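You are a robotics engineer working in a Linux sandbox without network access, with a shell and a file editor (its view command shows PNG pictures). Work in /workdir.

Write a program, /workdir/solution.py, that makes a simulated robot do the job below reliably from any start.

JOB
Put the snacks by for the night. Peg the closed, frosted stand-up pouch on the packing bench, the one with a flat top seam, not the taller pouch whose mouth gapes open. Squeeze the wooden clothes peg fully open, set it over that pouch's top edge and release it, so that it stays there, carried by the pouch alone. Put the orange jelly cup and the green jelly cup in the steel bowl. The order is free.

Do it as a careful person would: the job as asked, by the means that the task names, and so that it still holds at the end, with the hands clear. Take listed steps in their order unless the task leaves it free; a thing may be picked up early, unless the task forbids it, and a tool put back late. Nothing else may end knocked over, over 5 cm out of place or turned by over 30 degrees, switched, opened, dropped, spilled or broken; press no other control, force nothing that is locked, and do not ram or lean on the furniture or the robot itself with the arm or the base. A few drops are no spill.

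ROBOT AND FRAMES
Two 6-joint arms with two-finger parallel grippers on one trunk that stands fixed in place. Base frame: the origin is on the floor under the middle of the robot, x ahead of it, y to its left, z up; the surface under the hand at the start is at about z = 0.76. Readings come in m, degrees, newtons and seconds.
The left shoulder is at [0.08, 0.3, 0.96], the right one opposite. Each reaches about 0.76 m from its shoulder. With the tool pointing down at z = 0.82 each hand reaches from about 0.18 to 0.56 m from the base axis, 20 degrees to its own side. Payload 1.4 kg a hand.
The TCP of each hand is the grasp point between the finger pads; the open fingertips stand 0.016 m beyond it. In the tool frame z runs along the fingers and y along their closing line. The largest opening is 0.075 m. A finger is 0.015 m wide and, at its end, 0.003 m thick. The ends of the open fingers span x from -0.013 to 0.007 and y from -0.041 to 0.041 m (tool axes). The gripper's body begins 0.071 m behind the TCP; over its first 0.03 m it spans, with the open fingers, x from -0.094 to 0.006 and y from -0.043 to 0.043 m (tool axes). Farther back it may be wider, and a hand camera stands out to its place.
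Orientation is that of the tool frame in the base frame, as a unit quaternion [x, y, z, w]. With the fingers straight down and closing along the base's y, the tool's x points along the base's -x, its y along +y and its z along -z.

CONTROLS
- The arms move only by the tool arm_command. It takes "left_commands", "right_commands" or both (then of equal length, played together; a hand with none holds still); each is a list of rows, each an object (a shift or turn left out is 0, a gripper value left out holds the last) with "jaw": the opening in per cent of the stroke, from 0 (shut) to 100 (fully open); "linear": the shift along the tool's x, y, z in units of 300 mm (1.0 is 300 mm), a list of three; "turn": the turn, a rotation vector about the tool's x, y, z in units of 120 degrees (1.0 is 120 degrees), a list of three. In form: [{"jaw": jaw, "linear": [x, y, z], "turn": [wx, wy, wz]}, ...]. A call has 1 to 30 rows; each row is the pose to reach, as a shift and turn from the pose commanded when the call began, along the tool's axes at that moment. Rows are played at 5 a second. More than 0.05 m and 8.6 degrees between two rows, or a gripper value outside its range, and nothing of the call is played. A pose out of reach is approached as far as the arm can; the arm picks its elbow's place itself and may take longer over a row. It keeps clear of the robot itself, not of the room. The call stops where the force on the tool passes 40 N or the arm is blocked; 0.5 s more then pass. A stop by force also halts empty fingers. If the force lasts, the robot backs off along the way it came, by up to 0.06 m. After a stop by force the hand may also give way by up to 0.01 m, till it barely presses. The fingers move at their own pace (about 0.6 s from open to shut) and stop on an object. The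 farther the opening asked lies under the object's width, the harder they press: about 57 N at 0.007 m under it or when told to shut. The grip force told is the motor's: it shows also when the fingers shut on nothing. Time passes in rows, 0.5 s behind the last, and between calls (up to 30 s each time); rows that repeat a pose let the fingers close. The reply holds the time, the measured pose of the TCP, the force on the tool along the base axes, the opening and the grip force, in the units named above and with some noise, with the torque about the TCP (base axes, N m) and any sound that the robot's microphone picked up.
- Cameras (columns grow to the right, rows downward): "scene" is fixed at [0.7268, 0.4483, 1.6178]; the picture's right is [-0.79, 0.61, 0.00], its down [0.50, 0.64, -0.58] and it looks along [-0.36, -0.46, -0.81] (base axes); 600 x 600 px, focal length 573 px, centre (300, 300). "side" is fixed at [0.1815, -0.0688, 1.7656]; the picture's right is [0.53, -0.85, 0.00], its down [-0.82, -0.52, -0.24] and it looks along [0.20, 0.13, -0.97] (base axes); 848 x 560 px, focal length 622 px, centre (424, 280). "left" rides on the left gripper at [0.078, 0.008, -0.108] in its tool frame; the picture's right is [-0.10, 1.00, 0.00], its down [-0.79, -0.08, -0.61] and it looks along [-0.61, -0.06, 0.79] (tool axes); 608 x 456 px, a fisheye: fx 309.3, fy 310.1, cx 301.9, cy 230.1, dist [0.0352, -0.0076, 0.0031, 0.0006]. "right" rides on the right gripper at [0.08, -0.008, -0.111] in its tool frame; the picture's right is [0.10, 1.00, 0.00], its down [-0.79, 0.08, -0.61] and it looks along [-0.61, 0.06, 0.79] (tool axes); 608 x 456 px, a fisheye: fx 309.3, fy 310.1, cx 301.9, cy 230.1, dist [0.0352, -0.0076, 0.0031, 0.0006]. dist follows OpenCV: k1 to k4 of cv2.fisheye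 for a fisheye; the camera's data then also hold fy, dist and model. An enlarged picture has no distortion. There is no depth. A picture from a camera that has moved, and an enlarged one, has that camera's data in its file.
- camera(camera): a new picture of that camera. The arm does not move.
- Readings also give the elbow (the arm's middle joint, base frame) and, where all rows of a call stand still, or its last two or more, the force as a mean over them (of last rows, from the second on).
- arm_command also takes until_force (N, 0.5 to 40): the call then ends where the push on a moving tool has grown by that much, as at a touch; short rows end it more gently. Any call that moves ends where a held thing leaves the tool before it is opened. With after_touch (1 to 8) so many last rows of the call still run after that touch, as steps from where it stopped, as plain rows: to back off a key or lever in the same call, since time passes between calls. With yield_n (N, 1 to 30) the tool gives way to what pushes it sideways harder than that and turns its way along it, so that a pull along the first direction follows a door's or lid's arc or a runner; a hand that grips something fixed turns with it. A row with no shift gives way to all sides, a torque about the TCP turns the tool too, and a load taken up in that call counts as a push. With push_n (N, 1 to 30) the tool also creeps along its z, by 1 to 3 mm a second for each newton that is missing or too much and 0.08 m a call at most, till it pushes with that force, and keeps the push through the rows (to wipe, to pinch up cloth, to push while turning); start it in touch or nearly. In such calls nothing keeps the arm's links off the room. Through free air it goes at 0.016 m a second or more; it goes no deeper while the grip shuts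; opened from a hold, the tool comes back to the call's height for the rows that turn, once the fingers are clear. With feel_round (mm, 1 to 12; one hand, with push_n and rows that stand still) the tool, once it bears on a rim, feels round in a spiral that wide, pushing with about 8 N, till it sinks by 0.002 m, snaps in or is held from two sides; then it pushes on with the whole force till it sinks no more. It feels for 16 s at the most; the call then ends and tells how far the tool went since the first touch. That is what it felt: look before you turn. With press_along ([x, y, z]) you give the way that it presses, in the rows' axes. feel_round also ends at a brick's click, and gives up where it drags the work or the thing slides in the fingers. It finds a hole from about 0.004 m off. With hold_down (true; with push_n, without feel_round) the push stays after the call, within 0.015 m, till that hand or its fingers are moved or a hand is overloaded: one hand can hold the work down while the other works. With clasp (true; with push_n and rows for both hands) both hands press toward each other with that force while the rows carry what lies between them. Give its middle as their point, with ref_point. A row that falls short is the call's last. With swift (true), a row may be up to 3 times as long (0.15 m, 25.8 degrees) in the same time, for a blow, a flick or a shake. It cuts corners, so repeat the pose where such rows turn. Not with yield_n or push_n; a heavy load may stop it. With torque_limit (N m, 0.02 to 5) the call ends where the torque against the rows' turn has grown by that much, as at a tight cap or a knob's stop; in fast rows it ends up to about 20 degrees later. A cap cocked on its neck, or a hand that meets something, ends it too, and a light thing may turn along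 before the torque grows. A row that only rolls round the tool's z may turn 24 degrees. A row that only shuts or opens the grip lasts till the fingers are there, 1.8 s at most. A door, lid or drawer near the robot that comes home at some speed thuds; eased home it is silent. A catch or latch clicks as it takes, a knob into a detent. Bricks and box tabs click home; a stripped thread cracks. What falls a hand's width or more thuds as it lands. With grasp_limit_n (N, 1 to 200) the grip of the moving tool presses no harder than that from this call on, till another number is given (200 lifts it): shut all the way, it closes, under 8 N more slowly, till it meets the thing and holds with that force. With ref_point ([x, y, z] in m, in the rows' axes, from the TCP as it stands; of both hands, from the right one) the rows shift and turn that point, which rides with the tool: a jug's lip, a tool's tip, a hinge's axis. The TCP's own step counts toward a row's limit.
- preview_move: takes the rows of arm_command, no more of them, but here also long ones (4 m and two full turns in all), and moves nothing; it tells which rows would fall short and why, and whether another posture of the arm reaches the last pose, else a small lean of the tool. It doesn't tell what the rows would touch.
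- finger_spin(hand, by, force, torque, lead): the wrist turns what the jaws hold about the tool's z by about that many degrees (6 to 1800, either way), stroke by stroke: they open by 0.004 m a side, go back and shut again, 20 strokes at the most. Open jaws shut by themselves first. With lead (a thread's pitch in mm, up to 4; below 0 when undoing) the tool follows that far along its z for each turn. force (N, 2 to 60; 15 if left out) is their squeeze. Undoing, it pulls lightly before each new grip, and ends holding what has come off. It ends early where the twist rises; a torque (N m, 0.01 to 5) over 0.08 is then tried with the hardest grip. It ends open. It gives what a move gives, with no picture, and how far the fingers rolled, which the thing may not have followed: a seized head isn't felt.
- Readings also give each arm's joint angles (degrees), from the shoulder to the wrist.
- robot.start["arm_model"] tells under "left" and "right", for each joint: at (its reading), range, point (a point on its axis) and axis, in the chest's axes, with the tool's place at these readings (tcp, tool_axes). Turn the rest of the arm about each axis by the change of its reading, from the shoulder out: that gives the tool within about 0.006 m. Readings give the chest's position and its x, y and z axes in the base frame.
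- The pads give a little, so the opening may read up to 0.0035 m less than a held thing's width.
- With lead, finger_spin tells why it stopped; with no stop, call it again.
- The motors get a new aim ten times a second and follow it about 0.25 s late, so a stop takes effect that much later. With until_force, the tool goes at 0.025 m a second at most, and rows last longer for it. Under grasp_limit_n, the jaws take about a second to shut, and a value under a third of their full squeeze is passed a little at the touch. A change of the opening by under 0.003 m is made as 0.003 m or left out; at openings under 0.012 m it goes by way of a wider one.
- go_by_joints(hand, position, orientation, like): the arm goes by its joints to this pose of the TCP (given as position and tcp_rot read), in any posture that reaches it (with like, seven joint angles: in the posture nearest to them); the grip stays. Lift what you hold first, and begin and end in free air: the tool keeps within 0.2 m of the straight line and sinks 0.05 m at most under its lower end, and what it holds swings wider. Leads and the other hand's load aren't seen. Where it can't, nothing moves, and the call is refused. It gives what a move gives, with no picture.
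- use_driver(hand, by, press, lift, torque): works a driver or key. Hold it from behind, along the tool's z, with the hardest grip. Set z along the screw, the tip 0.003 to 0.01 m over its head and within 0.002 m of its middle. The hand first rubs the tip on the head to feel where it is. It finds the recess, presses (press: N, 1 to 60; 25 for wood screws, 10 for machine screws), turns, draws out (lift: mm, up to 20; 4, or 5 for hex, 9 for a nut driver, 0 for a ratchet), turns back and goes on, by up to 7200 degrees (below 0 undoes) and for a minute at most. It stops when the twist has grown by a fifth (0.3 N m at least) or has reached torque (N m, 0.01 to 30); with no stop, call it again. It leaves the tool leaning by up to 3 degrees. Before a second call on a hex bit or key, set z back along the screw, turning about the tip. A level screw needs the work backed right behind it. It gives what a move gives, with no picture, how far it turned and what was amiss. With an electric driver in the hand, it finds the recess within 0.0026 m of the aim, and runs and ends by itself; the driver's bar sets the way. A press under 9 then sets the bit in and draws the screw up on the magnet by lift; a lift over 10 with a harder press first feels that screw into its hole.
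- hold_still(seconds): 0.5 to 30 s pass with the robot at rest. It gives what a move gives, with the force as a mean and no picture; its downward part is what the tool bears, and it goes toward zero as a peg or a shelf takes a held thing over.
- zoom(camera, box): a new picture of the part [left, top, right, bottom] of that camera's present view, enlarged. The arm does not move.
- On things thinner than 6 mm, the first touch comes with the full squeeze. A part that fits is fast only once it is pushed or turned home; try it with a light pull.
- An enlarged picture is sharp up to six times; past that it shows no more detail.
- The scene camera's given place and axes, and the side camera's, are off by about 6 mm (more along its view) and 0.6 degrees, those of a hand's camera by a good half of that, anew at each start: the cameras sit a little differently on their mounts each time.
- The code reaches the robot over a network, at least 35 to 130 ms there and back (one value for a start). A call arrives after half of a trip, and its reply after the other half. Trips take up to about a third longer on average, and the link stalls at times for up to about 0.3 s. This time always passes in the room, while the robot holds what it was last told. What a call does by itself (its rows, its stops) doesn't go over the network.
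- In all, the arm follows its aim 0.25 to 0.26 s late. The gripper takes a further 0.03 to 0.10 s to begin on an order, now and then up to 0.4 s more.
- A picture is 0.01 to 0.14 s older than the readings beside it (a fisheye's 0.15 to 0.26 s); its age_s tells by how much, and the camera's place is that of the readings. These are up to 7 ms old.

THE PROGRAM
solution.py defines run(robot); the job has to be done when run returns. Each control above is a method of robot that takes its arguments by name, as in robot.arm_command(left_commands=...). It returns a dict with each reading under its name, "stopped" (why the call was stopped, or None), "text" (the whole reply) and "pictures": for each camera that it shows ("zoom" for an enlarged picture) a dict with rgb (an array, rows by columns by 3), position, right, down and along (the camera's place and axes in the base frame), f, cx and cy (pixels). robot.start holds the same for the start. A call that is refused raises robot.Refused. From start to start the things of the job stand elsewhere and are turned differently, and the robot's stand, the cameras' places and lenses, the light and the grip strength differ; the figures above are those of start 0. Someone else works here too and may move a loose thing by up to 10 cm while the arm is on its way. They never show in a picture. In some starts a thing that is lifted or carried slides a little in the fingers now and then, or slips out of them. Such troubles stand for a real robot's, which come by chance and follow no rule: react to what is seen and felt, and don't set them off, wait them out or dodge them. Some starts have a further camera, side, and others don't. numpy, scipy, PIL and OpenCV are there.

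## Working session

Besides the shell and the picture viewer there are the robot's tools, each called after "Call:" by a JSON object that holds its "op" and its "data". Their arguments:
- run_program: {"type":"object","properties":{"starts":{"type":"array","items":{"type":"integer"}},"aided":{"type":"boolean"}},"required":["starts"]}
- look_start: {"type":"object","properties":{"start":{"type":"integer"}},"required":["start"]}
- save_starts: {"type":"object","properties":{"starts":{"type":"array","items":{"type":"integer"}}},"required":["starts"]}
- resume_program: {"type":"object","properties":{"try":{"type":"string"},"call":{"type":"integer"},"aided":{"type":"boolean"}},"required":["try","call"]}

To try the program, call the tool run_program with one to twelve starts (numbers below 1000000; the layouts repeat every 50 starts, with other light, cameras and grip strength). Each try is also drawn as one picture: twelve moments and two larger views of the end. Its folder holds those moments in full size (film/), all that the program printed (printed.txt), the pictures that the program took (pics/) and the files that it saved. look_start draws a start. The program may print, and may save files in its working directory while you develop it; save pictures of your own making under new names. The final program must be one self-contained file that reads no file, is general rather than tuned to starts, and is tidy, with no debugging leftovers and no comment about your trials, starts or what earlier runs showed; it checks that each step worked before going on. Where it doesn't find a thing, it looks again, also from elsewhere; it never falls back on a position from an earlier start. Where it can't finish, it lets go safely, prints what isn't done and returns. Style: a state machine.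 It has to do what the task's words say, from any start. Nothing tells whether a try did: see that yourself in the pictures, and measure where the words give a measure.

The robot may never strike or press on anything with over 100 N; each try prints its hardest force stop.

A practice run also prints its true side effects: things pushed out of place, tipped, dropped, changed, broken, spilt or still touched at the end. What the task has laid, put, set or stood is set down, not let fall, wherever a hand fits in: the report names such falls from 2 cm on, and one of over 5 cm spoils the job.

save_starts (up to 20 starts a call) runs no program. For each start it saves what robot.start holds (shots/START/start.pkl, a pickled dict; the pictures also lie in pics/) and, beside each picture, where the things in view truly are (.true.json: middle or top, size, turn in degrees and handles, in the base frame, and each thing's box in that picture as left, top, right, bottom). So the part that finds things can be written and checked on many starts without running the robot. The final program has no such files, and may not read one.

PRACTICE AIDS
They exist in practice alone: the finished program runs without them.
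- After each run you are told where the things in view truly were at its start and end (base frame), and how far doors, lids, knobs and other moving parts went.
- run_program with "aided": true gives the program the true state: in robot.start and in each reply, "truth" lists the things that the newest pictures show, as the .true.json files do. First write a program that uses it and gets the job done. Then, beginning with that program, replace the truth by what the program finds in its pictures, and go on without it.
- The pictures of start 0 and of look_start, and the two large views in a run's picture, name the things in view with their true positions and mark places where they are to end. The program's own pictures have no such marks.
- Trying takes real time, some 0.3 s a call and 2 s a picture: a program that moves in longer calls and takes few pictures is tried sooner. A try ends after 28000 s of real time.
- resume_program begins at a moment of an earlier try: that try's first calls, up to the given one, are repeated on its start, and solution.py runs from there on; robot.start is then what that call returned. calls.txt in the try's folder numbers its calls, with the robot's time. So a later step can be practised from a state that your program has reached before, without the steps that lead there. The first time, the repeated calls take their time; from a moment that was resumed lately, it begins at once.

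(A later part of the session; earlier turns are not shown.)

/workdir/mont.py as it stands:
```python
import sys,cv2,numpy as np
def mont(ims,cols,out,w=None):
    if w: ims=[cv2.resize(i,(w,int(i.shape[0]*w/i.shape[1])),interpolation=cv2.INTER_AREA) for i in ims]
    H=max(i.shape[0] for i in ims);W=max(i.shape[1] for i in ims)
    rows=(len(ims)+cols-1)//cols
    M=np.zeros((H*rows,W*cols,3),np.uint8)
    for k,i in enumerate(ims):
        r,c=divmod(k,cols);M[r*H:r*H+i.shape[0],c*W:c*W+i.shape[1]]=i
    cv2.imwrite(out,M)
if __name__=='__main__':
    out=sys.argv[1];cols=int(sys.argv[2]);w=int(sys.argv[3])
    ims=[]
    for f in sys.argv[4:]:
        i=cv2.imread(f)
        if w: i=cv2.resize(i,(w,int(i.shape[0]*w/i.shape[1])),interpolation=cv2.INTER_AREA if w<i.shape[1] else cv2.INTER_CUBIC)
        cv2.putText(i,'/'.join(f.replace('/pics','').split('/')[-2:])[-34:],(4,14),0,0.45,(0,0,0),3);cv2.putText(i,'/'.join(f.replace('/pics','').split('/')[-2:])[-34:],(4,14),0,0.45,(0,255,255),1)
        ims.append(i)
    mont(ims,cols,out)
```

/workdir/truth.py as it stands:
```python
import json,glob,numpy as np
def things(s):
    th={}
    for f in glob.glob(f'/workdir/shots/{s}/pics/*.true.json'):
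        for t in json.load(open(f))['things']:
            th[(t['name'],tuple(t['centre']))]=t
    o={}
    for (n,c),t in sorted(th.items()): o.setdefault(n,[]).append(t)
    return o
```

```bash
cd /workdir && cat src/c_arm.py src/d_plan.py
```

```text
# ------------------------------------------------------------------ the arms

class Setback(Exception):
    """A step did not work; the job goes on from a safe state."""


UPPER_ARM, FOREARM, WRIST, CRANK, HAND = 0.264, (0.245, 0.06), 0.074, 0.044, 0.1663
LIMITS = np.array([[-148, 173], [-88, 118], [2, 175], [-88, 88], [2, 178], [-118, 118]])
FRICTION = np.array([0.15, 0.45, 0.2, 0.18, 0.08, 0.18])  # how far each joint stops short of its aim
HOME = np.array([-5.0, 3, 82, 78, 90, 0])
STROKE = 0.075
CAMERA = np.array([0.08, 0, -0.11])
FINGERS_DOWN = turn(Y, 180)

# Balls that cover the hand: x, y, z in the tool frame and radius. A finger's y counts from its pad.
FINGER_BALLS = 0.001 * np.array([
    (4, 2, 14, 2), (-4, 2, 14, 2), (3, 3, 4, 3.5), (-13, 3, 4, 3.5), (2, 5, -8, 5), (-23, 5, -8, 5),
    (-1, 8, -25, 8), (-22, 8, -25, 9), (-45, 8, -28, 8), (-5, 12, -45, 12), (-33, 12, -45, 13),
    (-60, 10, -42, 11), (-85, 10, -48, 10)])
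BODY_BALLS = 0.001 * np.array(
    [(x, y, -68, 25) for x in (-76, -44, -12) for y in (-38, 0, 38)]
    + [(-44, 0, z, 38) for z in (-110, -150, -190, -230)]
    + [(-85, 0, -100, 25), (25, 0, -126, 16), (55, 0, -122, 16), (87, 0, -119, 28)])


class Arm:
    """Kinematics, body model and motion of one arm."""

    def __init__(self, link, name):
        self.link, self.name, self.side = link, name, 1 if name == 'left' else -1
        self.command = self.tool
        self.held = None

    @property
    def tool(self):
        readings = self.link.readings
        rotation = Rotation.from_quat(readings[f'{self.name}_tcp_rot']).as_matrix()
        return pose(readings[f'{self.name}_position'], rotation)

    @property
    def joints(self):
        return self.solve(self.tool)[0]

    @property
    def width(self):
        return self.link.readings[f'{self.name}_width']

    def frames(self, joints):
        """The frames of shoulder, elbow, wrist, knuckle and tool."""
        q, side = np.moveaxis(joints, -1, 0), self.side
        shoulder = shift(0.06, 0.3 * side, 0.96) @ turn(Z, -side * q[0]) @ shift(0.02)
        elbow = shoulder @ turn(Y, q[1]) @ shift(z=UPPER_ARM)
        wrist = elbow @ turn(Y, q[2] - 90) @ shift(FOREARM[0], 0, FOREARM[1])
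        knuckle = wrist @ turn(Y, q[3]) @ shift(WRIST)
        tool = knuckle @ turn(Z, side * (q[4] - 90)) @ turn(X, -side * q[5]) @ turn(Y, 90) @ shift(CRANK, 0, HAND)
        return shoulder, elbow, wrist, knuckle, tool

    def solve(self, tool):
        """Joint angles for tool poses, and the slack left: degrees to a limit or millimetres of reach."""
        knuckle = at(tool @ shift(-CRANK, 0, -HAND)) - [0.06, 0.3 * self.side, 0.96]
        yaw = np.degrees(np.arctan2(knuckle[..., Y], knuckle[..., X]))
        local = turn(Z, -yaw) @ tool
        pitch = np.arctan2(-local[..., Z, Z], local[..., X, Z])
        out = norm(knuckle[..., :2], axis=-1) - 0.02 - WRIST * np.cos(pitch)
        up = knuckle[..., Z] + WRIST * np.sin(pitch)
        span, fore = np.hypot(out, up), np.hypot(*FOREARM)
        bend = np.arccos(np.clip((span ** 2 - UPPER_ARM ** 2 - fore ** 2) / (2 * UPPER_ARM * fore), -1, 1))
        lift = np.degrees(np.arctan2(out, up) - np.arctan2(fore * np.sin(bend), UPPER_ARM + fore * np.cos(bend)))
        elbow = np.degrees(bend + np.arctan2(FOREARM[1], FOREARM[0]))
        swing = np.degrees(np.arcsin(np.clip(local[..., Y, Z], -1, 1)))
        rest = turn(Z, -swing) @ turn(Y, -np.degrees(pitch)) @ local @ turn(Y, -90)
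        roll = np.degrees(np.arctan2(rest[..., Z, Y], rest[..., Y, Y]))
        joints = np.stack([-self.side * yaw, lift, elbow, np.degrees(pitch) + 90 - lift - elbow,
                           90 + self.side * swing, -self.side * roll], -1)
        room = np.minimum(joints - LIMITS[:, 0], LIMITS[:, 1] - joints).min(-1)
        return joints, np.minimum(room, 1000 * (UPPER_ARM + fore - span))

    def balls(self, joints, width, load=None):
        """Middles and radii of balls that cover the hand and its load, then nine for the limbs."""
        shoulder, elbow, wrist, knuckle, tool = self.frames(joints)
        finger = FINGER_BALLS + [0, width / 2, 0, 0]
        hand = np.r_[np.stack([finger, finger * [1, -1, 1, 1]], 1).reshape(-1, 4), BODY_BALLS]
        if load is not None:
            hand = np.r_[hand, load.balls]
        limbs = [at(a) + (at(b) - at(a)) * share for a, b in ((shoulder, elbow), (elbow, wrist))
                 for share in (0.25, 0.5, 0.75, 1)] + [at(knuckle @ shift(z=0.065))]
        radii = np.r_[hand[:, 3] + 0.04 * norm(hand[:, :3], axis=1), np.full(len(limbs), 0.055)]
        return np.concatenate([carry(tool, hand[:, :3]), np.stack(limbs, -2)], -2), radii

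    def play(self, poses, jaw=None, **options):
        """Sends the poses as rows. Returns why the robot stopped, or None."""
        for first in range(0, len(poses), 30):
            steps = [untwist(inverse(self.command) @ target) for target in poses[first:first + 30]]
            rows = [{'linear': list(step[:3] / 0.3), 'turn': list(step[3:] / 120)} for step in steps]
            if jaw is not None:
                rows[0]['jaw'] = jaw
            stopped = self.link.move(**{f'{self.name}_commands': rows}, **options)
            self.command = self.tool if stopped else poses[first + len(rows) - 1]
            if stopped:
                return stopped
        return None

    def follow(self, stations, pace=1.0, **options):
        """Goes through the joint positions, easing in and out. Returns why it stopped, or None."""
        path = through([self.solve(self.command)[0], *stations], 40)
        tools = self.frames(path)[-1]
        steps = np.array([untwist(step) for step in inverse(tools[:-1]) @ tools[1:]])
        rows = np.maximum(norm(steps[:, :3], axis=1) / 0.03, norm(steps[:, 3:], axis=1) / 5.2) / pace
        clock = np.r_[0, np.cumsum(rows + 1e-9)]
        count = int(clock[-1]) + 1
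        times = clock[-1] * (1 - np.cos(np.pi * np.r_[1:count + 1, count] / count)) / 2
        joints = np.stack([np.interp(times, clock, angle) for angle in path.T], -1)
        return self.play(self.frames(joints)[-1], **options)

    def line(self, goal, pace=0.5, **options):
        """Goes straight to a pose, aiming beyond it by what friction takes."""
        start, here = self.tool, self.joints
        step = untwist(inverse(start) @ goal)
        count = int(norm(step[:3]) / 0.015) + 1
        path, slack = self.solve(np.array([start @ twist(step * k / count) for k in range(1, count + 1)]))
        if slack[-1] < 0:
            raise Setback(f'the {self.name} arm cannot reach')
        lead = self.solve(self.command)[0] - here
        for k, moves in enumerate(np.diff(np.r_[[here], path], axis=0)):
            way = np.sign(moves)
            lead = np.where(abs(moves) > 0.06, way * np.maximum(FRICTION, way * lead), lead)
            path[k] += lead.clip(-1.2, 1.2)
        return self.follow(path, pace, **options)

    def place(self, goal, within=0.002, pace=0.5):
        """Goes straight to a pose and corrects until the readings agree."""
        for _ in range(5):
            error = untwist(inverse(self.tool) @ goal)
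            if norm(error[:3]) < within and norm(error[3:]) < 1.5:
                return
            stopped = self.line(goal, pace)
            if stopped:
                raise Setback(f'the {self.name} arm stopped: {stopped}')

    def grip(self, width, force=200):
        self.play([self.command] * 3, 100 * width / STROKE, grasp_limit_n=force)
        return self.width


def through(stations, count):
    """Evenly spaced joint positions along a chain of stations."""
    legs = [np.linspace(a, b, count, endpoint=False) for a, b in zip(stations, stations[1:])]
    return np.concatenate([*legs, stations[-1:]])


class Link:
    """The robot's latest readings, and its cameras with their corrections."""

    def __init__(self, robot):
        self.robot, self.readings = robot, robot.start
        self.arms = {name: Arm(self, name) for name in ('left', 'right')}
        pictures = robot.start['pictures']
        self.fixed = [name for name in ('side', 'scene') if name in pictures]
        self.gains = {name: white_balance(picture) for name, picture in pictures.items()}
        self.lenses = {name: Lens(picture) for name, picture in pictures.items()}
        self.mounts = {name: inverse(arm.tool) @ self.lenses[name].frame for name, arm in self.arms.items()}
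        self.offsets = {name: np.zeros(3) for name in pictures}  # of a hand's camera: in the tool frame

    def move(self, **arguments):
        self.readings = self.robot.arm_command(**arguments)
        return self.readings['stopped']

    def correct(self, camera, frame):
        axes = self.arms[camera].tool[:3, :3] if camera in self.arms else np.eye(3)
        return pose(axes @ self.offsets[camera]) @ frame

    def lens(self, camera):
        lens = Lens(self.lenses[camera].data)
        if camera in self.arms:
            lens.frame = self.arms[camera].tool @ self.mounts[camera]
        lens.frame = self.correct(camera, lens.frame)
        return lens

    def look(self, camera, point=None, radius=None):
        """A new picture: the whole view, or enlarged around a point."""
        if point is None:
            picture = self.robot.camera(camera=camera)['pictures'][camera]
        else:
            lens = self.lens(camera)
            half = np.clip(radius * lens.scale(point), 20, lens.size.min() / 2)
            middle = np.clip(lens.project(point), half, lens.size - half)
            box = [int(edge) for edge in (*(middle - half), *(middle + half))]
            picture = self.robot.zoom(camera=camera, box=box)['pictures']['zoom']
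        view = View(picture, self.gains[camera])
        view.frame = self.correct(camera, view.frame)
        return view


# ------------------------------------------------------------------ planning

CUPS = ('green', 'orange')
BOXES = {  # boxes that cover each thing: frame and half size
    'green': [(shift(z=0.011), (0.018, 0.018, 0.012))],
    'orange': [(shift(z=0.011), (0.018, 0.018, 0.012))],
    'peg': [(shift(), PEG_HALF)],
    'pouch': [(shift(z=SEAM_TOP - 0.08), (0.066, 0.003, 0.08)), (shift(z=SEAM_TOP - 0.098), (0.064, 0.024, 0.062))],
    'sealer': [(shift(), SEALER_HALF + 0.015), (SEALER_LEVER, (0.18, 0.04, 0.035))],
}
SHELF = shift(0.02, 0, 0.8), (0.11, 0.4, 0.16)  # carries the arms


def box_distance(frame, half, points):
    beyond = abs(carry(inverse(frame), points)) - half
    return norm(np.maximum(beyond, 0), axis=-1) + np.minimum(beyond.max(-1), 0)


def distance_to(name, frame, points):
    if name != 'bowl':
        return np.min([box_distance(frame @ part, half, points) for part, half in BOXES[name]], 0)
    local = points - at(frame)
    out, up = norm(local[..., :2], axis=-1), local[..., Z]
    wall = abs(np.minimum(BOWL_SPHERE - np.hypot(out, up + 0.003), up + BOWL_DEPTH))
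    return np.minimum(np.hypot(out - 0.097, up) - 0.003, np.where(up < 0, wall, 1))


class Held:
    """A thing in a hand, with its pose in the tool frame."""

    def __init__(self, name, grip, squeezed=False):
        self.name, self.grip, self.squeezed = name, grip, squeezed
        if name == 'peg':
            middles, radius = grid(np.linspace(-0.03, 0.03, 5), [0], [0]).T, 0.006
        else:
            middles, radius = np.r_[circle(0.015, 0.003, 8), [[0, 0, 0.017]]], 0.005
        self.balls = np.c_[carry(grip, middles), np.full(len(middles), radius)]


class Planner:
    """Knows where the things stand, and picks poses and routes that keep clear of them."""

    def __init__(self, arms):
        self.arms = arms
        self.places = {}
        self.map_frame, self.bare = shift(0.5, 0, BENCH), np.zeros((201, 201), np.uint8)

    def other(self, arm):
        return next(other for other in self.arms.values() if other is not arm)

    def map_bench(self, view):
        self.bare |= view.flatten(view.colour('bench'), self.map_frame, 0.5, 0.005) > 0.5

    def bare_around(self, points):
        """How far the bench is bare around points on it."""
        reach = cv2.distanceTransform(cv2.morphologyEx(self.bare, cv2.MORPH_CLOSE, disc(3)), cv2.DIST_L2, 5)
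        cells = (points - at(self.map_frame))[..., 1::-1] / 0.005 + 100
        return 0.005 * map_coordinates(reach, np.moveaxis(cells, -1, 0), order=1)

    def room(self, points, skip=()):
        """The distance from points to the nearest thing."""
        gaps = [distance_to(name, frame, points) for name, frame in self.places.items() if name not in skip]
        return np.min([np.ones(points.shape[:-1]), *gaps], 0)

    def clearance(self, arm, joints, width, skip=()):
        """The arm's least gap to anything; skipping the bench spares only fingertips and load."""
        middles, radii = arm.balls(joints, width, None if 'load' in skip else arm.held)
        gaps = np.minimum(self.room(middles, skip),
                          middles[..., Z] - BENCH + 0.025 * ('bench' in skip) * (radii < 0.009))
        gaps[..., :-9] = np.minimum(gaps[..., :-9], box_distance(*SHELF, middles[..., :-9, :]))
        if 'arm' not in skip:
            other = self.other(arm)
            gaps = np.minimum(gaps, ball_distance(middles, *other.balls(other.joints, other.width, other.held)) - 0.015)
        return (gaps - radii).min(-1)

    def merit(self, arm, paths, width, skip=(), need=0.006, want=0.03):
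        """Rates candidate paths (candidate, step, pose) by slack and clearance; -inf where unfit."""
        joints, slack = arm.solve(paths)
        slack, merit = slack.min(1), np.full(len(paths), -np.inf)
        reachable = np.flatnonzero(slack > 3)
        for some in np.array_split(reachable, len(reachable) // 300 + 1):
            gap = self.clearance(arm, joints[some], width, skip).min(1, initial=1)
            merit[some] = np.where(gap > need, 2 * np.minimum(gap / want, 1) + np.minimum(slack[some] / 18, 1) * 1.5
                                   - 3.5, -np.inf)
        return merit

    def route(self, arm, goal, skip=()):
        """The shortest of a few chains of joint positions to the goal that keeps clear."""
        start = arm.joints
        need = min(0.035, *self.clearance(arm, np.array([start, goal]), arm.width, skip)) - 0.004
        lifts = np.array([(0, -a, -b, 0, 0, 0) for a, b in ((0, 0), (8, 0), (8, 8), (20, 0), (15, 15), (32, 10))])
        chains = [[start, start + a, *middle, goal + b, goal] for middle in ([], [HOME]) for a in lifts for b in lifts]
        chains.sort(key=lambda chain: norm(np.diff(chain, axis=0) * [1, 1, 1, 0.5, 0.5, 0.3], axis=1).sum())
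        best = 0.002, None
        for chain in chains:
            path = through(chain, 15)
            gap = self.clearance(arm, path, arm.width, skip).min()
            if gap > min(need, best[0]) and arm.solve(arm.frames(path)[-1])[1].min() > 0:
                if gap > need:
                    return chain[1:]
                best = gap, chain[1:]
        if best[1] is None:
            raise Setback(f'no clear way for the {arm.name} arm')
        return best[1]

    def vantage(self, arm, point, cost, distances=(0.26, 0.32), skip=()):
        """A pose well clear of everything from which the hand's camera sees a point."""
        yaw, tilt, roll, aim, away = grid(range(-135, 136, 15), range(0, 61, 10), range(-90, 91, 30), (8, 20), distances)
        sights = pose(point) @ turn(Z, yaw) @ FINGERS_DOWN @ turn(Y, -tilt) @ turn(Z, roll)
        tools = sights @ shift(z=-away) @ turn(Y, aim) @ pose(-CAMERA)
        rays = carry(sights, grid([0], [0], -np.linspace(0.02, 0.25, 12)).T)
        merit = self.merit(arm, tools[:, None], arm.width, need=0.035, want=0.07)
        merit -= cost(-sights[:, :3, Z]) + 3 * (self.room(rays, skip).min(1) < 0.025)
        merit -= norm(arm.solve(tools)[0] - arm.joints, axis=1) / 200
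        return pick(merit, tools)

    def grasp(self, arm, name):
        """The tool's pose on a cup, or on the mouth half of the peg."""
        if name == 'peg':
            yaw, tilt, roll = grid((0, 180), range(-35, 36, 5), (-14, -7, 0, 7, 14))
            spots, height, cost = shift(0.02, 0, -PEG_HALF[Z]), 0.0015, abs(tilt) / 40 + yaw / 600 + abs(roll) / 10
        else:
            yaw, tilt, roll = grid(range(0, 360, 10), range(-20, 41, 10), [0])
            spots, height, cost = shift(0.0), 0.005, abs(tilt - 20) / 60
        axes = turn(Z, yaw) @ FINGERS_DOWN @ turn(X, roll) @ turn(Y, -tilt)
        corners = [(x, y, z) for x, z in ((0.006, 0), (-0.005, 0), (-0.024, -0.02)) for y in (-0.008, 0.008)]
        tips = shift(z=height - carry(axes, corners)[..., Z].min(1)) @ axes @ shift(z=-0.016)
        pads = carry(tips, [(-0.001, 0, 0.011)])[:, 0] * [1, 1, 0]
        tools = self.places[name] @ spots @ pose(-pads) @ tips
        merit = self.merit(arm, tools[:, None] @ shift(z=-np.array([0, 0.025, 0.05])), OPENING[name], (name, 'bench'))
        return pick(merit - cost - abs(arm.solve(tools)[0][:, 5]) / 300, tools)

    def into_bowl(self, arm, grip, skip=()):
        """The tool's pose for letting go of a cup just over the inside of the bowl, and the way in."""
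        bowl = self.places['bowl']
        outward = at(bowl) - at(arm.frames(HOME)[0])
        facing = pose(at(bowl)) @ turn(Z, np.degrees(np.arctan2(outward[Y], outward[X])))
        out, aside, yaw, tilt, roll = grid((0, -0.018, -0.033, -0.045, -0.055, -0.063), (-0.022, 0, 0.022), (-20, 0, 20),
                                           range(10, 61, 5), (-110, -90, -60, -30, 0, 30, 60, 90, 110))
        axes = turn(Z, yaw) @ FINGERS_DOWN @ turn(Y, -tilt) @ turn(Z, roll)
        cups = axes @ grip
        cups = shift(out, aside) @ pose(-carry(cups, [(0, 0, 0.008)])[:, 0]) @ cups
        points = carry(cups, np.concatenate([piece[::3] for piece in CUP]))
        floor = np.maximum(-0.003 - np.sqrt(np.maximum(BOWL_SPHERE ** 2 - (points[..., :2] ** 2).sum(-1), 0)), -BOWL_DEPTH)
        height = (floor - points[..., Z]).max(1) + 0.006
        tools = facing @ shift(z=height) @ cups @ inverse(grip)
        ways = shift(z=np.array([0, 0.02, 0.05, 0.09])) @ tools[:, None] @ shift(z=-np.array([0, 0, 0.01, 0.025]))
        merit = self.merit(arm, ways, OPENING['green'] - 0.008, ('bench', 'load', *skip), need=0.0, want=0.015)
        merit -= (height + BOWL_DEPTH) / 0.015 + (1 - cups[:, Z, Z]) + 0.3 * (aside == 0)
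        return pick(merit, ways)

    def onto_bench(self, arm, near):
        """The tool's pose for setting its load on bare bench, close to a point."""
        x, y, yaw, tilt = grid(np.arange(0.3, 0.51, 0.025), np.arange(-0.25, 0.26, 0.03), range(-120, 121, 20),
                               range(-30, 31, 10))
        spots = shift(x, y, BENCH)
        free = np.minimum(self.bare_around(at(spots)), self.room(at(spots) + 0.01 * UP) - 0.01)
        spots, free, yaw, tilt = (values[free > 0.04] for values in (spots, free, yaw, tilt))
        loads = turn(Z, yaw) @ FINGERS_DOWN @ turn(Y, -tilt) @ arm.held.grip
        loads = pose(-at(loads)) @ loads
        shape = np.concatenate(peg_slats() if arm.held.name == 'peg' else CUP)
        height = -carry(loads, shape)[..., Z].min(1)
        tools = spots @ shift(z=height) @ loads @ inverse(arm.held.grip)
        cost = norm(at(spots)[:, :2] - near, axis=1) / 0.15 + height / 0.004 - np.minimum(free, 0.08) / 0.03
        some = np.argsort(cost)[:1500]
        ways = shift(z=np.array([0, 0.06])) @ tools[some, None]
        return pick(self.merit(arm, ways, OPENING[arm.held.name], ('bench',)) - cost[some], tools[some])

    def onto_pouch(self, arm, grip):
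        """The peg's pose on the seam, in the pouch's frame."""
        flip, along, lean, tip, skew = grid((0, 180), (0.01, 0.02, 0.03), range(-18, 19, 6), (-5, 0, 5), (-4, 0, 4))
        seats = (turn(Z, flip) @ shift(-along, 0, SEAM_TOP) @ turn(Z, 90 + skew) @ turn(Y, 90 + tip) @ turn(Z, lean)
                 @ shift(PEG_DEPTH - PEG_HALF[X]))
        tools = self.places['pouch'] @ seats @ inverse(grip)
        ways = np.stack([tools, shift(z=PEG_DEPTH + 0.015) @ tools, tools @ shift(z=-0.03)], 1)
        merit = self.merit(arm, ways, 0.02, ('peg', 'arm', 'load'), want=0.02)
        merit -= abs(lean) / 12 + along / 0.04 + (abs(tip) + abs(skew)) / 6 + 2 * (1 - self.rolls_in_sight(ways[:, 1]))
        return pick(merit, seats)

    def rolls_in_sight(self, tool):
        """The share of the roll ends that a hand's camera has in its picture."""
        ends = carry(inverse(tool) @ self.places['pouch'], ROLL_ENDS) - CAMERA
        return np.mean(ends[..., X] < 0.02 * ends[..., Z], -1)

    def meeting(self, giver, taker, grip):
        """The peg's pose for passing it from the giver's hold to the taker's grip on its tails."""
        random = np.random.default_rng(0)
        pegs = pose(random.uniform((0.3, -0.2, 0.84), (0.48, 0.15, 1.02), (40000, 3)),
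                    Rotation.random(40000, random_state=random).as_matrix())
        gives = pegs[:, None] @ inverse(giver.held.grip) @ shift(z=-np.array([0, 0.05]))
        takes = pegs[:, None] @ inverse(grip) @ shift(z=-np.array([0, 0.06]))
        sight = at(pegs) - at(takes[:, 0] @ pose(CAMERA))
        fit = (giver.solve(gives)[1].min(1) > 8) & (taker.solve(takes)[1].min(1) > 8) & (sight[:, Z] < -0.04)
        pegs, gives, takes, sight = pegs[fit], gives[fit], takes[fit], sight[fit]
        behind = at(pegs) + sight * ((BENCH - at(pegs)[:, Z]) / sight[:, Z])[:, None]
        backdrop = np.minimum(self.bare_around(behind),
                              self.room(np.linspace(at(pegs), behind, 6, axis=1)).min(1))
        merit = (self.merit(giver, gives, 0.03, ('arm',), 0.025, 0.05) + self.merit(taker, takes, 0.03, ('arm',), 0.025, 0.05)
                 + np.minimum(backdrop, 0.1) / 0.05 - (at(pegs)[:, Z] - BENCH) / 0.2
                 + np.minimum(self.bare_around(at(pegs)), 0.08) / 0.06)
        for k in np.argsort(-merit)[:300]:
            balls = [arm.balls(arm.solve(tools[k, 0])[0], 0.02) for arm, tools in ((giver, gives), (taker, takes))]
            (middles, radii), (others, sizes) = [(m[r > 0.02], r[r > 0.02]) for m, r in balls]
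            if np.isfinite(merit[k]) and (ball_distance(middles, others, sizes) - radii).min() > 0.022:
                return pegs[k]
        raise Setback('the hands cannot meet')


def ball_distance(points, middles, radii):
    squares = (points ** 2).sum(-1)[..., None] - 2 * points @ middles.T + (middles ** 2).sum(-1)
    return (np.sqrt(np.maximum(squares, 0)) - radii).min(-1)


def pick(merits, options):
    """The best merit and its option; the merit is -inf if none is fit."""
    if not len(merits):
        return -np.inf, None
    return merits.max(), options[merits.argmax()]


OPENING = {'green': 0.052, 'orange': 0.052, 'peg': 0.028}
PEG_DEPTH = 0.017  # how far the peg's mouth goes over the seam


def tail_grip(slant):
    """The peg's pose in a hand that pinches its tails, slanting toward the camera's side."""
    return shift(0.003, 0, 0.015) @ turn(Y, slant - 90) @ turn(X, -90) @ shift(0.021)
```

```bash
cd /workdir && cat src/e_job.py src/z_debug.py; cat build.sh; cat lab.py; ls runs/009_start0 | head -100 | tr '\n' ' '; ls runs/009_start0/film runs/009_start0/pics | tr '\n' ' '
```

```text
# ------------------------------------------------------------------ the job

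HEIGHTS = {'green': BENCH, 'orange': BENCH, 'peg': BENCH + PEG_HALF[Z],
           'bowl': BENCH + BOWL_HEIGHT, 'pouch': BENCH + ROLLS_HEIGHT}
GRIP_FORCE = {'green': 18, 'orange': 18, 'peg': 200}
GRIP_WIDTH = {'green': (0.012, 0.042), 'orange': (0.012, 0.042), 'peg': (0.003, 0.0145)}
MIDDLE = np.array([0.38, -0.04])  # both arms reach here
MOUTH = shift(PEG_HALF[X])
MOST_SETBACKS = 2


class Job:
    """A state machine: each state is a method that returns the next state."""

    def __init__(self, robot):
        self.robot, self.link = robot, Link(robot)
        self.arms = self.link.arms
        self.plan = Planner(self.arms)
        self.places = self.plan.places
        self.todo = ['green', 'orange', 'peg']
        self.arm = self.taker = self.slant = None
        self.setbacks = 0

    @property
    def task(self):
        return self.todo[0]

    def run(self):
        state = self.prepare
        while state is not None:
            try:
                state = state()
            except (Setback, self.robot.Refused) as trouble:
                print(f'{state.__name__}: {trouble}')
                self.setbacks += 1
                state = self.recover if self.setbacks < MOST_SETBACKS else None
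        print('not done: ' + ', '.join(self.todo) if self.todo else 'done')

    # ---------------------------------------------------------- states

    def prepare(self):
        views = {name: View(picture, self.link.gains[name]) for name, picture in self.robot.start['pictures'].items()}
        sealer = find_sealer(views.values())
        if sealer is not None:
            self.places['sealer'] = sealer
        for arm in self.arms.values():
            self.calibrate(arm)
            arm.follow([HOME])
        bowls = [self.locate('bowl', name, views[name]) for name in self.link.fixed]
        if len(bowls) == 2 and all(bowl is not None for bowl in bowls):
            self.link.offsets[self.link.fixed[1]][:2] = (at(bowls[0]) - at(bowls[1]))[:2]
        self.plan.map_bench(views[self.link.fixed[0]])
        return self.choose

    def choose(self):
        if not self.todo:
            return self.check
        self.survey()
        for name in ('pouch', 'bowl', self.task):
            if name not in self.places:
                self.search(name)
        if self.task == 'peg':
            options = [(self.plan.onto_pouch(arm, tail_grip(slant))[0] - abs(slant - 42) / 60, arm, slant)
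                       for arm in self.arms.values() for slant in (35, 45, 55, 65, 75)]
            merit, self.taker, self.slant = max(options, key=lambda option: option[0])
            if not np.isfinite(merit):
                raise Setback('the top of the pouch is out of reach')
            first = self.plan.other(self.taker)
        else:
            first = min(self.arms.values(), key=lambda arm: apart(arm.frames(HOME)[0], self.places['bowl']))
        second = self.plan.other(first)
        better = self.plan.grasp(second, self.task)[0] > self.plan.grasp(first, self.task)[0] + 2.2
        self.arm = second if better else first
        return self.take

    def take(self):
        arm, name = self.arm, self.task
        self.go_home(self.plan.other(arm))
        arm.grip(OPENING[name])
        self.inspect(arm, name)
        merit, tool = self.plan.grasp(arm, name)
        if not np.isfinite(merit):
            raise Setback(f'the {arm.name} hand cannot get at the {name}')
        grip = inverse(tool) @ self.places[name]
        self.travel(arm, tool @ shift(z=-0.05))
        for back in (0.02, 0.0, 0.0, 0.0):
            seen = self.track(arm, name)
            goal = pose(at(seen @ inverse(grip)), (self.places[name] @ inverse(grip))[:3, :3])
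            if back:
                arm.place(goal @ shift(z=-back))
            elif norm(at(goal) - at(arm.tool)) < 0.0025:
                break
            else:
                arm.line(goal, 0.3)
        grip = inverse(arm.tool) @ seen
        grip[Y, 3] = 0
        arm.grip(0, GRIP_FORCE[name])
        arm.held = Held(name, grip)
        del self.places[name]
        self.feel_load(arm)
        arm.line(shift(z=0.03) @ arm.tool @ shift(z=-0.015))
        self.feel_load(arm)
        if name == 'peg':
            return self.relay if arm is self.taker else self.hand_over
        nearer = apart(self.plan.other(arm).frames(HOME)[0], self.places['bowl']) < apart(arm.frames(HOME)[0], self.places['bowl'])
        return self.relay if nearer and self.plan.into_bowl(arm, grip)[0] < -2.5 else self.put_in_bowl

    def relay(self):
        self.set_down(self.arm)
        self.go_home(self.arm)
        return self.choose

    def put_in_bowl(self):
        arm, name = self.arm, self.task
        merit, way = self.plan.into_bowl(arm, arm.held.grip)
        if not np.isfinite(merit):
            raise Setback('the bowl is out of reach')
        self.travel(arm, way[-1])
        bowl, quality = fit_bowl(self.link.look(arm.name), self.places['bowl'], (0.012, 0.012, 0.008, 3, 3, 1))
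        if quality < 0.4:
            raise Setback('the bowl is not where it was')
        self.anchor('bowl', bowl)
        merit, way = self.plan.into_bowl(arm, arm.held.grip)
        for tool in way[:0:-1]:
            arm.place(tool, 0.004)
            self.feel_load(arm)
        arm.line(way[0], 0.3)
        self.places[name] = arm.tool @ arm.held.grip
        self.release(arm, OPENING[name] - 0.008)
        for tool in way[1:]:
            arm.line(tool)
        self.link.look(arm.name)
        self.todo.pop(0)
        self.go_home(arm)
        return self.choose

    def hand_over(self):
        giver, taker, grip = self.arm, self.taker, tail_grip(self.slant)
        peg = self.plan.meeting(giver, taker, grip)
        self.travel(giver, peg @ inverse(giver.held.grip))
        taker.grip(0.026)
        peg = giver.tool @ giver.held.grip
        self.travel(taker, peg @ inverse(grip) @ shift(z=-0.06))
        self.feel_load(giver)
        for back in (0.035, 0.012, 0.0, 0.0, 0.0, 0.0):
            view = self.link.look(taker.name, at(peg), 0.06)
            peg = match_peg(view, peg, 0.027 if back > 0.03 else 0.006)
            peg, quality = fit_peg(view, peg, (0.004, 0.008, 0.004, 2, 4, 3))
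            if quality < 0.6:
                raise Setback('the peg is not to be seen in the hand')
            goal = peg @ inverse(grip)
            if not back and norm(at(goal) - at(taker.tool)) < 0.0015:
                break
            taker.place(goal @ shift(z=-back), 0.001, 0.3)
        grip = inverse(taker.tool) @ peg
        taker.grip(0)
        taker.held = Held('peg', grip, squeezed=True)
        self.feel_load(taker)
        self.release(giver, 0.03)
        giver.line(giver.tool @ shift(z=-0.05))
        self.arm = taker
        self.see_load(taker)
        self.go_home(giver)
        return self.set_peg

    def set_peg(self):
        arm = self.arm
        self.survey()
        merit, seat = self.plan.onto_pouch(arm, arm.held.grip)
        if not np.isfinite(merit):
            raise Setback('the top of the pouch is out of reach')
        tool = self.places['pouch'] @ seat @ inverse(arm.held.grip)
        self.travel(arm, shift(z=PEG_DEPTH + 0.03) @ tool @ shift(z=-0.02))
        peg = arm.tool @ arm.held.grip
        for hover in (0.012, 0.004, 0.004, 0.004, 0.004):
            view = self.link.look(arm.name, (at(self.places['pouch']) + at(arm.tool @ arm.held.grip)) / 2, 0.075)
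            pouch = match_pouch(view, self.places['pouch'], 0.03, range(-8, 9, 2))
            pouch, quality = fit_pouch(view, pouch, (0.005, 0.005, 0.008, 3, 3, 3))
            peg, quality = fit_peg(view, arm.tool @ arm.held.grip, (0.001, 0.001, 0.001, 0.5, 2, 1), PEG_OPEN)
            self.anchor('pouch', pouch)
            now = inverse(pouch) @ peg @ MOUTH
            wanted = shift(z=PEG_DEPTH + hover) @ seat @ MOUTH
            miss = at(wanted) - at(now)
            if hover < 0.01 and abs(miss[Y]) < 0.0008 and abs(miss[Z]) < 0.003:
                break
            axes = self.places['pouch'][:3, :3]
            mouth = pose(at(arm.tool @ arm.held.grip @ MOUTH), axes)
            arm.place(mouth @ pose(miss, wanted[:3, :3] @ now[:3, :3].T) @ inverse(mouth) @ arm.tool, 0.0008, 0.3)
        arm.line(shift(z=-(at(now)[Z] - SEAM_TOP + PEG_DEPTH)) @ arm.tool, 0.15)
        self.link.look(arm.name, at(arm.tool @ arm.held.grip @ MOUTH), 0.075)
        self.places['peg'] = arm.tool @ arm.held.grip
        self.release(arm, 0.03)
        arm.line(arm.tool @ shift(z=-0.03))
        self.link.look(arm.name, at(self.places['peg'] @ MOUTH), 0.075)
        self.todo.pop(0)
        self.go_home(arm)
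        return self.choose

    def check(self):
        return None

    def recover(self):
        for arm in self.arms.values():
            if arm.held is not None:
                self.set_down(arm)
            self.go_home(arm)
        return self.choose

    # ---------------------------------------------------------- finding things

    def calibrate(self, arm):
        """Corrects the place of the hand's camera by where it shows the fingertips."""
        for _ in range(4):
            view = self.link.look(arm.name, at(arm.tool @ shift(0.006, 0, 0.016)), 0.058)
            tips = find_fingertips(view, arm.tool, arm.width)
            if tips is not None:
                true, rays = tips[0], tips[1] - at(view.frame)
                rays /= norm(rays, axis=1, keepdims=True)
                across = np.eye(3) - rays[:, :, None] * rays[:, None, :]
                camera = np.linalg.solve(across.sum(0), np.einsum('kij,kj->i', across, true))
                if norm(across[0] @ (true[0] - camera)) < 0.0008 and norm(camera - at(view.frame)) < 0.016:
                    self.link.offsets[arm.name] += (camera - at(view.frame)) @ arm.tool[:3, :3]
                    return
            arm.line(shift(-0.01, 0, 0.035) @ arm.tool)

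    def locate(self, name, camera, view, around=(0.5, 0.0), half=0.42):
        """A thing's pose as one camera sees it, or None."""
        tilt, height = (3, 0.012) if camera in self.arms else (0.6, 0.002)
        doubt = (0.01, 0.01, height, tilt, tilt, 5)
        if name in CUPS:
            fits = (fit_cup(self.link.look(camera, at(guess), 0.05), name, guess, doubt)
                    for guess in rough_cups(view, name, around, half)[:3])
        elif name == 'peg':
            fits = (fit_peg(self.link.look(camera, at(guess), 0.06), guess, doubt)
                    for guess in rough_pegs(view, around, half)[:3])
        elif name == 'bowl':
            fits = (fit_bowl(view, guess, doubt) for guess in rough_bowls(view, around, half))
        else:
            guesses = sorted(rough_pouches(view, around, half), key=lambda guess: norm(at(guess)[:2] - around))
            closes = ((self.link.look(camera, at(guess), 0.1), guess) for guess in guesses[:3])
            fits = (fit_pouch(close, match_pouch(close, guess, 0.045, range(0, 360, 3)), doubt)
                    for close, guess in closes)
        return next((place for place, quality in fits if quality > 0.6), None)

    def note(self, name, place):
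        """Records where a thing stands; a peg keeps the direction known for its mouth."""
        place = level(place, HEIGHTS[name])
        if name == 'peg' and name in self.places and place[:3, X] @ self.places[name][:3, X] < 0:
            place = place @ turn(Z, 180)
        self.places[name] = place

    def survey(self, cameras=None):
        """Looks anew for all that stands on the bench; what is hidden keeps its last place."""
        held = [arm.held.name for arm in self.arms.values() if arm.held is not None]
        wanted = [name for name in ('bowl', 'pouch', *self.todo) if name not in held]
        for camera in cameras or self.link.fixed:
            if wanted:
                view = self.link.look(camera)
                self.plan.map_bench(view)
            for name in list(wanted):
                place = self.locate(name, camera, view)
                if place is not None:
                    self.note(name, place)
                    wanted.remove(name)

    def search(self, name):
        raise Setback(f'the {name} is not to be found')

    def anchor(self, name, place):
        """Shifts all known places so that this thing is where a hand's camera sees it."""
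        move = (at(place) - at(self.places[name])) * [1, 1, 0]
        for known in self.places:
            self.places[known] = pose(move) @ self.places[known]
        self.plan.map_frame = pose(move) @ self.plan.map_frame
        for camera in self.link.fixed:
            self.link.offsets[camera] += move

    def inspect(self, arm, name):
        """Looks at a thing from a safe distance; at the peg from its side, to tell tails from mouth."""
        hinge = self.places[name][:3, Y]

        def cost(toward_camera):
            return 8 * np.maximum(0.8 - abs(toward_camera @ hinge), 0) if name == 'peg' else 1 - toward_camera[:, Z]

        merit, tool = self.plan.vantage(arm, at(self.places[name]), cost, skip=(name,))
        if not np.isfinite(merit):
            raise Setback(f'no place to look at the {name} from')
        self.travel(arm, tool)
        self.survey()
        place = self.locate(name, arm.name, self.link.look(arm.name), at(self.places[name]), 0.08)
        if place is None:
            del self.places[name]
            raise Setback(f'the {name} is not where it was')
        self.anchor(name, place)
        if name == 'peg':
            evidence = fork_evidence(self.link.look(arm.name, at(place), 0.05), place)
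            self.places[name] = level(place @ turn(Z, 180 * (evidence < 0)), HEIGHTS[name])

    def track(self, arm, name):
        """The pose of a cup or the peg, seen from close by."""
        known = self.places[name]
        view = self.link.look(arm.name, at(known), 0.06)
        doubt = (0.008, 0.008, 0.008, 3, 3, 4)
        if name == 'peg':
            guesses = [guess @ turn(Z, 180 * (guess[:3, X] @ known[:3, X] < 0)) for guess in rough_pegs(view, at(known), 0.07)]
            fits = [fit_peg(view, guess, doubt) for guess in [*guesses[:1], known]]
        else:
            fits = [fit_cup(view, name, guess, doubt) for guess in [*rough_cups(view, name, at(known), 0.05)[:1], known]]
        place, quality = max(fits, key=lambda fit: fit[1])
        if quality < 0.5:
            raise Setback(f'the {name} is not where it was')
        self.anchor(name, place)
        if name == 'peg':
            self.note(name, place)
        return place

    # ---------------------------------------------------------- moving and holding

    def travel(self, arm, goal, skip=()):
        joints = goal if goal.ndim == 1 else arm.solve(goal)[0]
        stopped = arm.follow(self.plan.route(arm, joints, skip), 1.0 if arm.held is None else 0.7)
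        if stopped:
            raise Setback(f'the {arm.name} arm stopped: {stopped}')

    def go_home(self, arm):
        if norm(arm.joints - HOME) > 4:
            self.travel(arm, HOME)

    def feel_load(self, arm):
        least, most = GRIP_WIDTH[arm.held.name]
        if not least < arm.width < most:
            name, arm.held = arm.held.name, None
            raise Setback(f'the {name} is not in the {arm.name} hand')

    def see_load(self, arm):
        peg = arm.tool @ arm.held.grip
        view = self.link.look(arm.name, at(peg), 0.05)
        peg, quality = fit_peg(view, match_peg(view, peg, 0.006, PEG_OPEN), (0.003, 0.003, 0.002, 1, 5, 3), PEG_OPEN)
        if quality < 0.5:
            raise Setback('the peg is not held open')
        arm.held = Held('peg', inverse(arm.tool) @ peg, squeezed=True)

    def release(self, arm, width):
        arm.grip(width)
        arm.held = None

    def set_down(self, arm):
        name = arm.held.name
        merit, tool = self.plan.onto_bench(arm, MIDDLE)
        if not np.isfinite(merit):
            raise Setback(f'no place to set the {name} down')
        self.travel(arm, shift(z=0.05) @ tool)
        arm.place(shift(z=0.015) @ tool)
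        arm.line(shift(z=-0.003) @ tool, 0.2)
        self.places[name] = level(arm.tool @ arm.held.grip, HEIGHTS[name])
        self.release(arm, OPENING[name])
        arm.line(shift(z=0.03) @ arm.tool @ shift(z=-0.02))


def run(robot):
    Job(robot).run()


# ---- development hooks
import functools, pickle, time as _time, traceback
np.set_printoptions(precision=1, suppress=True, linewidth=200)
_S = dict(n=0, truth=None, link=None, pic=0)
def _true(name):
    key = dict(green='jelly cup', orange='jelly cup', peg='clothes peg', pouch='green wafer roll pouch', bowl='steel mixing bowl')[name]
    return [t for t in (_S['truth'] or []) if t['name'] == key]
class _Spy:
    def __init__(s, r): s.r = r; s.start = r.start; s.Refused = r.Refused
    def __getattr__(s, k):
        f = getattr(s.r, k)
        def g(**kw):
            o = f(**kw); _S['n'] += 1
            if 'truth' in o and o.get('pictures'): _S['truth'] = o['truth']
            if o.get('pictures'): _S['cam'] = kw['camera']
            if o.get('stopped'): print('   STOP', o['stopped'])
            if 'sound' in o.get('text', '') or 'heard' in o.get('text', ''): print('   SOUND', [l for l in o['text'].split('\n') if 'sound' in l or 'heard' in l])
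            return o
        return g
def _wrap_fit(fname, pieces, name):
    f = globals()[fname]
    def g(view, *a, **k):
        place, q = f(view, *a, **k)
        nm = a[0] if name is None else name
        cam = _S.get('cam'); txt = ''
        T = _true(nm)
        if T:
            t = min(T, key=lambda t: norm(np.array(t['centre']) - at(place)))
            dz = dict(green=0.011, orange=0.011, peg=-0.003, pouch=-0.0245, bowl=-0.045)[nm]
            txt = f" err {(at(place) + [0, 0, dz] - t['centre']) * 1000} yaw {(heading(place) - t['yaw'] + 180) % 360 - 180:.1f} ttilt {t['tilt']}"
        if cam in ('left', 'right'):
            txt += f" intool {at(inverse(_S['link'].arms[cam].tool) @ place) * 1000} up {place[2, :3] * 57.3}"
        _S['pic'] += 1
        print(f"  [{_S['n']}] #{_S['pic']} {cam} {nm} q={q:.2f} at {at(place) * 1000}{txt}")
        im = np.ascontiguousarray((view.rgb[..., ::-1] * 255).astype(np.uint8))
        P = pieces(a, k)
        pts = carry(place, outline(view, P, place, 0.0015 if nm != 'bowl' else 0.008) if P else np.r_[ROLL_ENDS, grid(np.linspace(-.065, .065, 40), [0], [SEAM_TOP]).T])
        for u in view.project(pts).clip(-5000, 5000): cv2.circle(im, np.int32(np.round(u * 8)), 10, (0, 0, 255), -1, cv2.LINE_AA, 3)
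        cv2.imwrite(f"fit{_S['pic']:03d}_{cam}_{nm}_{q:.2f}.jpg", im)
        if cam in ('left', 'right') or q < 0.6:
            pickle.dump(dict(f=fname, data=view.data, frame=view.frame, gain=_S['link'].gains[cam], a=a, k=k, out=(place, q), truth=T, tool=_S['link'].arms[cam].tool if cam in ('left', 'right') else None), open(f"fit{_S['pic']:03d}.pkl", 'wb'))
        return place, q
    globals()[fname] = g
_wrap_fit('fit_cup', lambda a, k: CUP, None)
_wrap_fit('fit_peg', lambda a, k: peg_slats(a[2] if len(a) > 2 else 0), 'peg')
_wrap_fit('fit_bowl', lambda a, k: [circle(BOWL_RIM, count=72)], 'bowl')
_wrap_fit('fit_pouch', lambda a, k: None, 'pouch')
def _wrap(cls, name, after=None):
    f = getattr(cls, name)
    @functools.wraps(f)
    def g(s, *a, **k):
        if after is None: print(f"[{_S['n']}] t={s.link.readings['time']} {name.upper()} {s.todo} {s.arm and s.arm.name}")
        o = f(s, *a, **k)
        if after: print(f"  [{_S['n']}] {name}", after(s, a, o))
        return o
    setattr(cls, name, g)
for _n in ('prepare', 'choose', 'take', 'relay', 'put_in_bowl', 'hand_over', 'squeeze', 'set_peg', 'check', 'recover', 'finish'):
    if hasattr(Job, _n): _wrap(Job, _n)
_wrap(Arm, 'grip', lambda s, a, o: f"{s.name} {a} -> {o} F={s.link.readings[s.name + '_grasp_force']}")
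_wrap(Arm, 'line', lambda s, a, o: f"{s.name} left {untwist(inverse(s.tool) @ a[0]) * [1000, 1000, 1000, 1, 1, 1]} F={s.link.readings[s.name + '_contact_force']} w={s.width}")
_wrap(Job, 'calibrate', lambda s, a, o: s.link.offsets[a[0].name] * 1000)
for _n in ('grasp', 'into_bowl', 'onto_bench', 'onto_pouch', 'vantage'): _wrap(Planner, _n, lambda s, a, o: f'{a[0].name} {o[0]:.2f}')
_fe = fork_evidence
def fork_evidence(v, p):
    o = _fe(v, p); print(f'  fork {o:.3f} side {carry(inverse(p), [at(v.frame)])[0] * 1000}'); return o
def run(robot):
    import io, contextlib
    with open('log.txt', 'w', buffering=1) as log, contextlib.redirect_stdout(log):
        job = Job(_Spy(robot)); _S['link'] = job.link
        if os.environ.get('X') or os.path.exists('/workdir/todo.txt'): job.todo = open('/workdir/todo.txt').read().split()
        try: job.run()
        except Exception: traceback.print_exc(file=log)
    L = open('log.txt').read().split('\n')
    print('\n'.join(l[:150] for l in L if l and not l.startswith(('[', '  ['))and not l.startswith('  fork'))[-900:])
import os
#!/bin/sh
cd /workdir
if [ "$1" = final ]; then cat src/[a-y]_*.py > solution.py; else cat src/*.py > solution.py; fi
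python3 -c "import ast;ast.parse(open('solution.py').read())" && wc -l solution.py
import pickle,time,sys,json,glob,os
for f in sorted(glob.glob('/workdir/src/[a-y]_*.py')): exec(compile(open(f).read(),f,'exec'))
from truth import things
from show import load
from mont import mont
np.set_printoptions(precision=3,suppress=True,linewidth=200)
def start(s): return pickle.load(open(f'/workdir/shots/{s}/start.pkl','rb'))
def bgr(v): return np.ascontiguousarray((v.rgb[...,::-1]*255).astype(np.uint8))
def dots(im,v,P,col=(0,0,255),r=1):
    for u in v.project(P): cv2.circle(im,np.int32(np.round(u*8)),r*8,col,-1,cv2.LINE_AA,3)
    return im
def label(im,t,y=14):
    for col,th in(((0,0,0),3),((0,255,255),1)):cv2.putText(im,t,(4,y),0,0.5,col,th)
    return im
def crop(im,v,p,rad,size=300):
    u=v.project(p);r=rad*v.scale(p);return cv2.warpAffine(im,np.array([[size/2/r,0,size/2-u[0]*size/2/r],[0,size/2/r,size/2-u[1]*size/2/r]]),(size,size),flags=cv2.INTER_AREA)
calls.txt film film.png fit001.pkl fit001_right_bowl_0.97.jpg fit002.pkl fit002_right_bowl_0.91.jpg fit003_side_bowl_0.97.jpg fit004_side_pouch_1.00.jpg fit005_side_green_1.00.jpg fit006_side_orange_0.90.jpg fit007_side_peg_0.99.jpg fit008_side_bowl_0.94.jpg fit009_side_pouch_1.00.jpg fit010_side_green_1.00.jpg fit011_side_orange_0.90.jpg fit012_side_peg_0.99.jpg fit013.pkl fit013_right_green_0.96.jpg fit014.pkl fit014_right_green_0.98.jpg fit015.pkl fit015_right_green_0.98.jpg fit016.pkl fit016_right_green_0.89.jpg fit017.pkl fit017_right_green_0.89.jpg fit018.pkl fit018_right_green_0.89.jpg fit019.pkl fit019_right_green_0.89.jpg fit020.pkl fit020_right_bowl_0.80.jpg fit021_side_bowl_0.96.jpg fit022_side_pouch_1.00.jpg fit023_side_orange_0.89.jpg fit024_side_peg_0.98.jpg fit025_side_bowl_0.96.jpg fit026_side_pouch_1.00.jpg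 fit027_side_orange_0.89.jpg fit028_side_peg_0.99.jpg fit029.pkl fit029_left_orange_0.96.jpg fit030.pkl fit030_left_orange_1.00.jpg fit031.pkl fit031_left_orange_1.00.jpg fit032.pkl fit032_left_orange_1.00.jpg fit033.pkl fit033_left_orange_1.00.jpg fit034.pkl fit034_left_orange_0.97.jpg fit035.pkl fit035_left_orange_0.97.jpg fit036_side_bowl_0.96.jpg fit037_side_pouch_1.00.jpg fit038_side_orange_0.96.jpg fit039_side_peg_0.99.jpg fit040_side_bowl_0.62.jpg fit041_side_pouch_1.00.jpg fit042_side_orange_0.95.jpg fit043_side_peg_0.99.jpg fit044.pkl fit044_right_orange_0.99.jpg fit045.pkl fit045_right_orange_1.00.jpg fit046.pkl fit046_right_orange_1.00.jpg fit047.pkl fit047_right_orange_1.00.jpg fit048.pkl fit048_right_orange_1.00.jpg fit049.pkl fit049_right_orange_0.98.jpg fit050.pkl fit050_right_orange_0.97.jpg fit051.pkl fit051_right_bowl_0.74.jpg fit052_side_bowl_0.96.jpg fit053_side_pouch_1.00.jpg fit054_side_peg_0.99.jpg fit055_side_bowl_0.72.jpg fit056_side_pouch_1.00.jpg fit057_side_peg_0.99.jpg fit058.pkl fit058_right_peg_0.76.jpg fit059.pkl fit059_right_peg_0.86.jpg fit060.pkl fit060_right_peg_0.86.jpg fit061.pkl fit061_right_peg_1.00.jpg fit062.pkl fit062_right_peg_1.00.jpg fit063.pkl fit063_right_peg_0.95.jpg fit064.pkl fit064_right_peg_0.95.jpg fit065.pkl runs/009_start0/film: 00_0s.png 01_19s.png 02_32s.png 03_52s.png 04_70s.png 05_90s.png 06_103s.png 07_123s.png 08_147s.png 09_179s.png 10_203s.png 11_227s.png  runs/009_start0/pics: 000_left.json 000_left.png 000_right.json 000_right.png 000_scene.json 000_scene.png 000_side.json 000_side.png 001_zoom.json 001_zoom.png 003_zoom.json 003_zoom.png 006_side.json 006_side.png 007_zoom.json 007_zoom.png 008_zoom.json 008_zoom.png 009_zoom.json 009_zoom.png 010_zoom.json 010_zoom.png 014_side.json 014_side.png 015_zoom.json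 015_zoom.png 016_zoom.json 016_zoom.png 017_zoom.json 017_zoom.png 018_zoom.json 018_zoom.png 019_right.json 019_right.png 020_zoom.json 020_zoom.png 022_zoom.json 022_zoom.png 026_zoom.json 026_zoom.png 028_zoom.json 028_zoom.png 034_right.json 034_right.png 047_right.json 047_right.png 050_side.json 050_side.png 051_zoom.json 051_zoom.png 052_zoom.json 052_zoom.png 053_zoom.json 053_zoom.png 057_side.json 057_side.png 058_zoom.json 058_zoom.png 059_zoom.json 059_zoom.png 060_zoom.json 060_zoom.png 061_left.json 061_left.png 062_zoom.json 062_zoom.png 064_zoom.json 064_zoom.png 069_zoom.json 069_zoom.png 071_zoom.json 071_zoom.png 089_side.json 089_side.png 090_zoom.json 090_zoom.png 091_zoom.json 091_zoom.png 092_zoom.json 092_zoom.png 096_side.json 096_side.png 097_zoom.json 097_zoom.png 098_zoom.json 098_zoom.png 099_zoom.json 099_zoom.png 100_right.json 100_right.png 101_zoom.json 101_zoom.png 103_zoom.json 103_zoom.png 106_zoom.json 106_zoom.png 108_zoom.json 108_zoom.png 113_right.json 113_right.png 124_right.json 124_right.png 127_side.json 127_side.png 128_zoom.json 128_zoom.png 129_zoom.json 129_zoom.png 133_side.json 133_side.png 134_zoom.json 134_zoom.png 135_zoom.json 135_zoom.png 136_right.json 136_right.png 137_zoom.json 137_zoom.png 138_zoom.json 138_zoom.png 140_zoom.json 140_zoom.png 142_zoom.json 142_zoom.png 145_zoom.json 145_zoom.png 147_zoom.json 147_zoom.png 158_zoom.json 158_zoom.png 160_zoom.json 160_zoom.png 163_zoom.json 163_zoom.png 165_zoom.json 165_zoom.png 170_zoom.json 170_zoom.png 172_side.json 172_side.png 173_zoom.json 173_zoom.png 177_zoom.json 177_zoom.png 183_zoom.json 183_zoom.png 190_zoom.json 190_zoom.png 192_zoom.json 192_zoom.png 195_zoom.json 195_zoom.png 
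```

```bash
cd /workdir && mkdir -p v && R=runs/009_start0 && python3 mont.py v/a.png 3 600 $R/fit070*.jpg $R/fit071*.jpg $R/fit075*.jpg $R/fit078*.jpg $R/pics/192_zoom.png $R/pics/195_zoom.png; tail -12 $R/calls.txt | cut -c1-400
```

```text
157 215.0 s arm_command
158 216.0 s arm_command
159 217.0 s arm_command
160 218.0 s arm_command
161 219.0 s arm_command
162 219.1 s zoom
163 221.5 s arm_command
164 221.6 s zoom
165 223.0 s arm_command
166 224.4 s arm_command
167 224.5 s zoom
168 227.1 s arm_command
```

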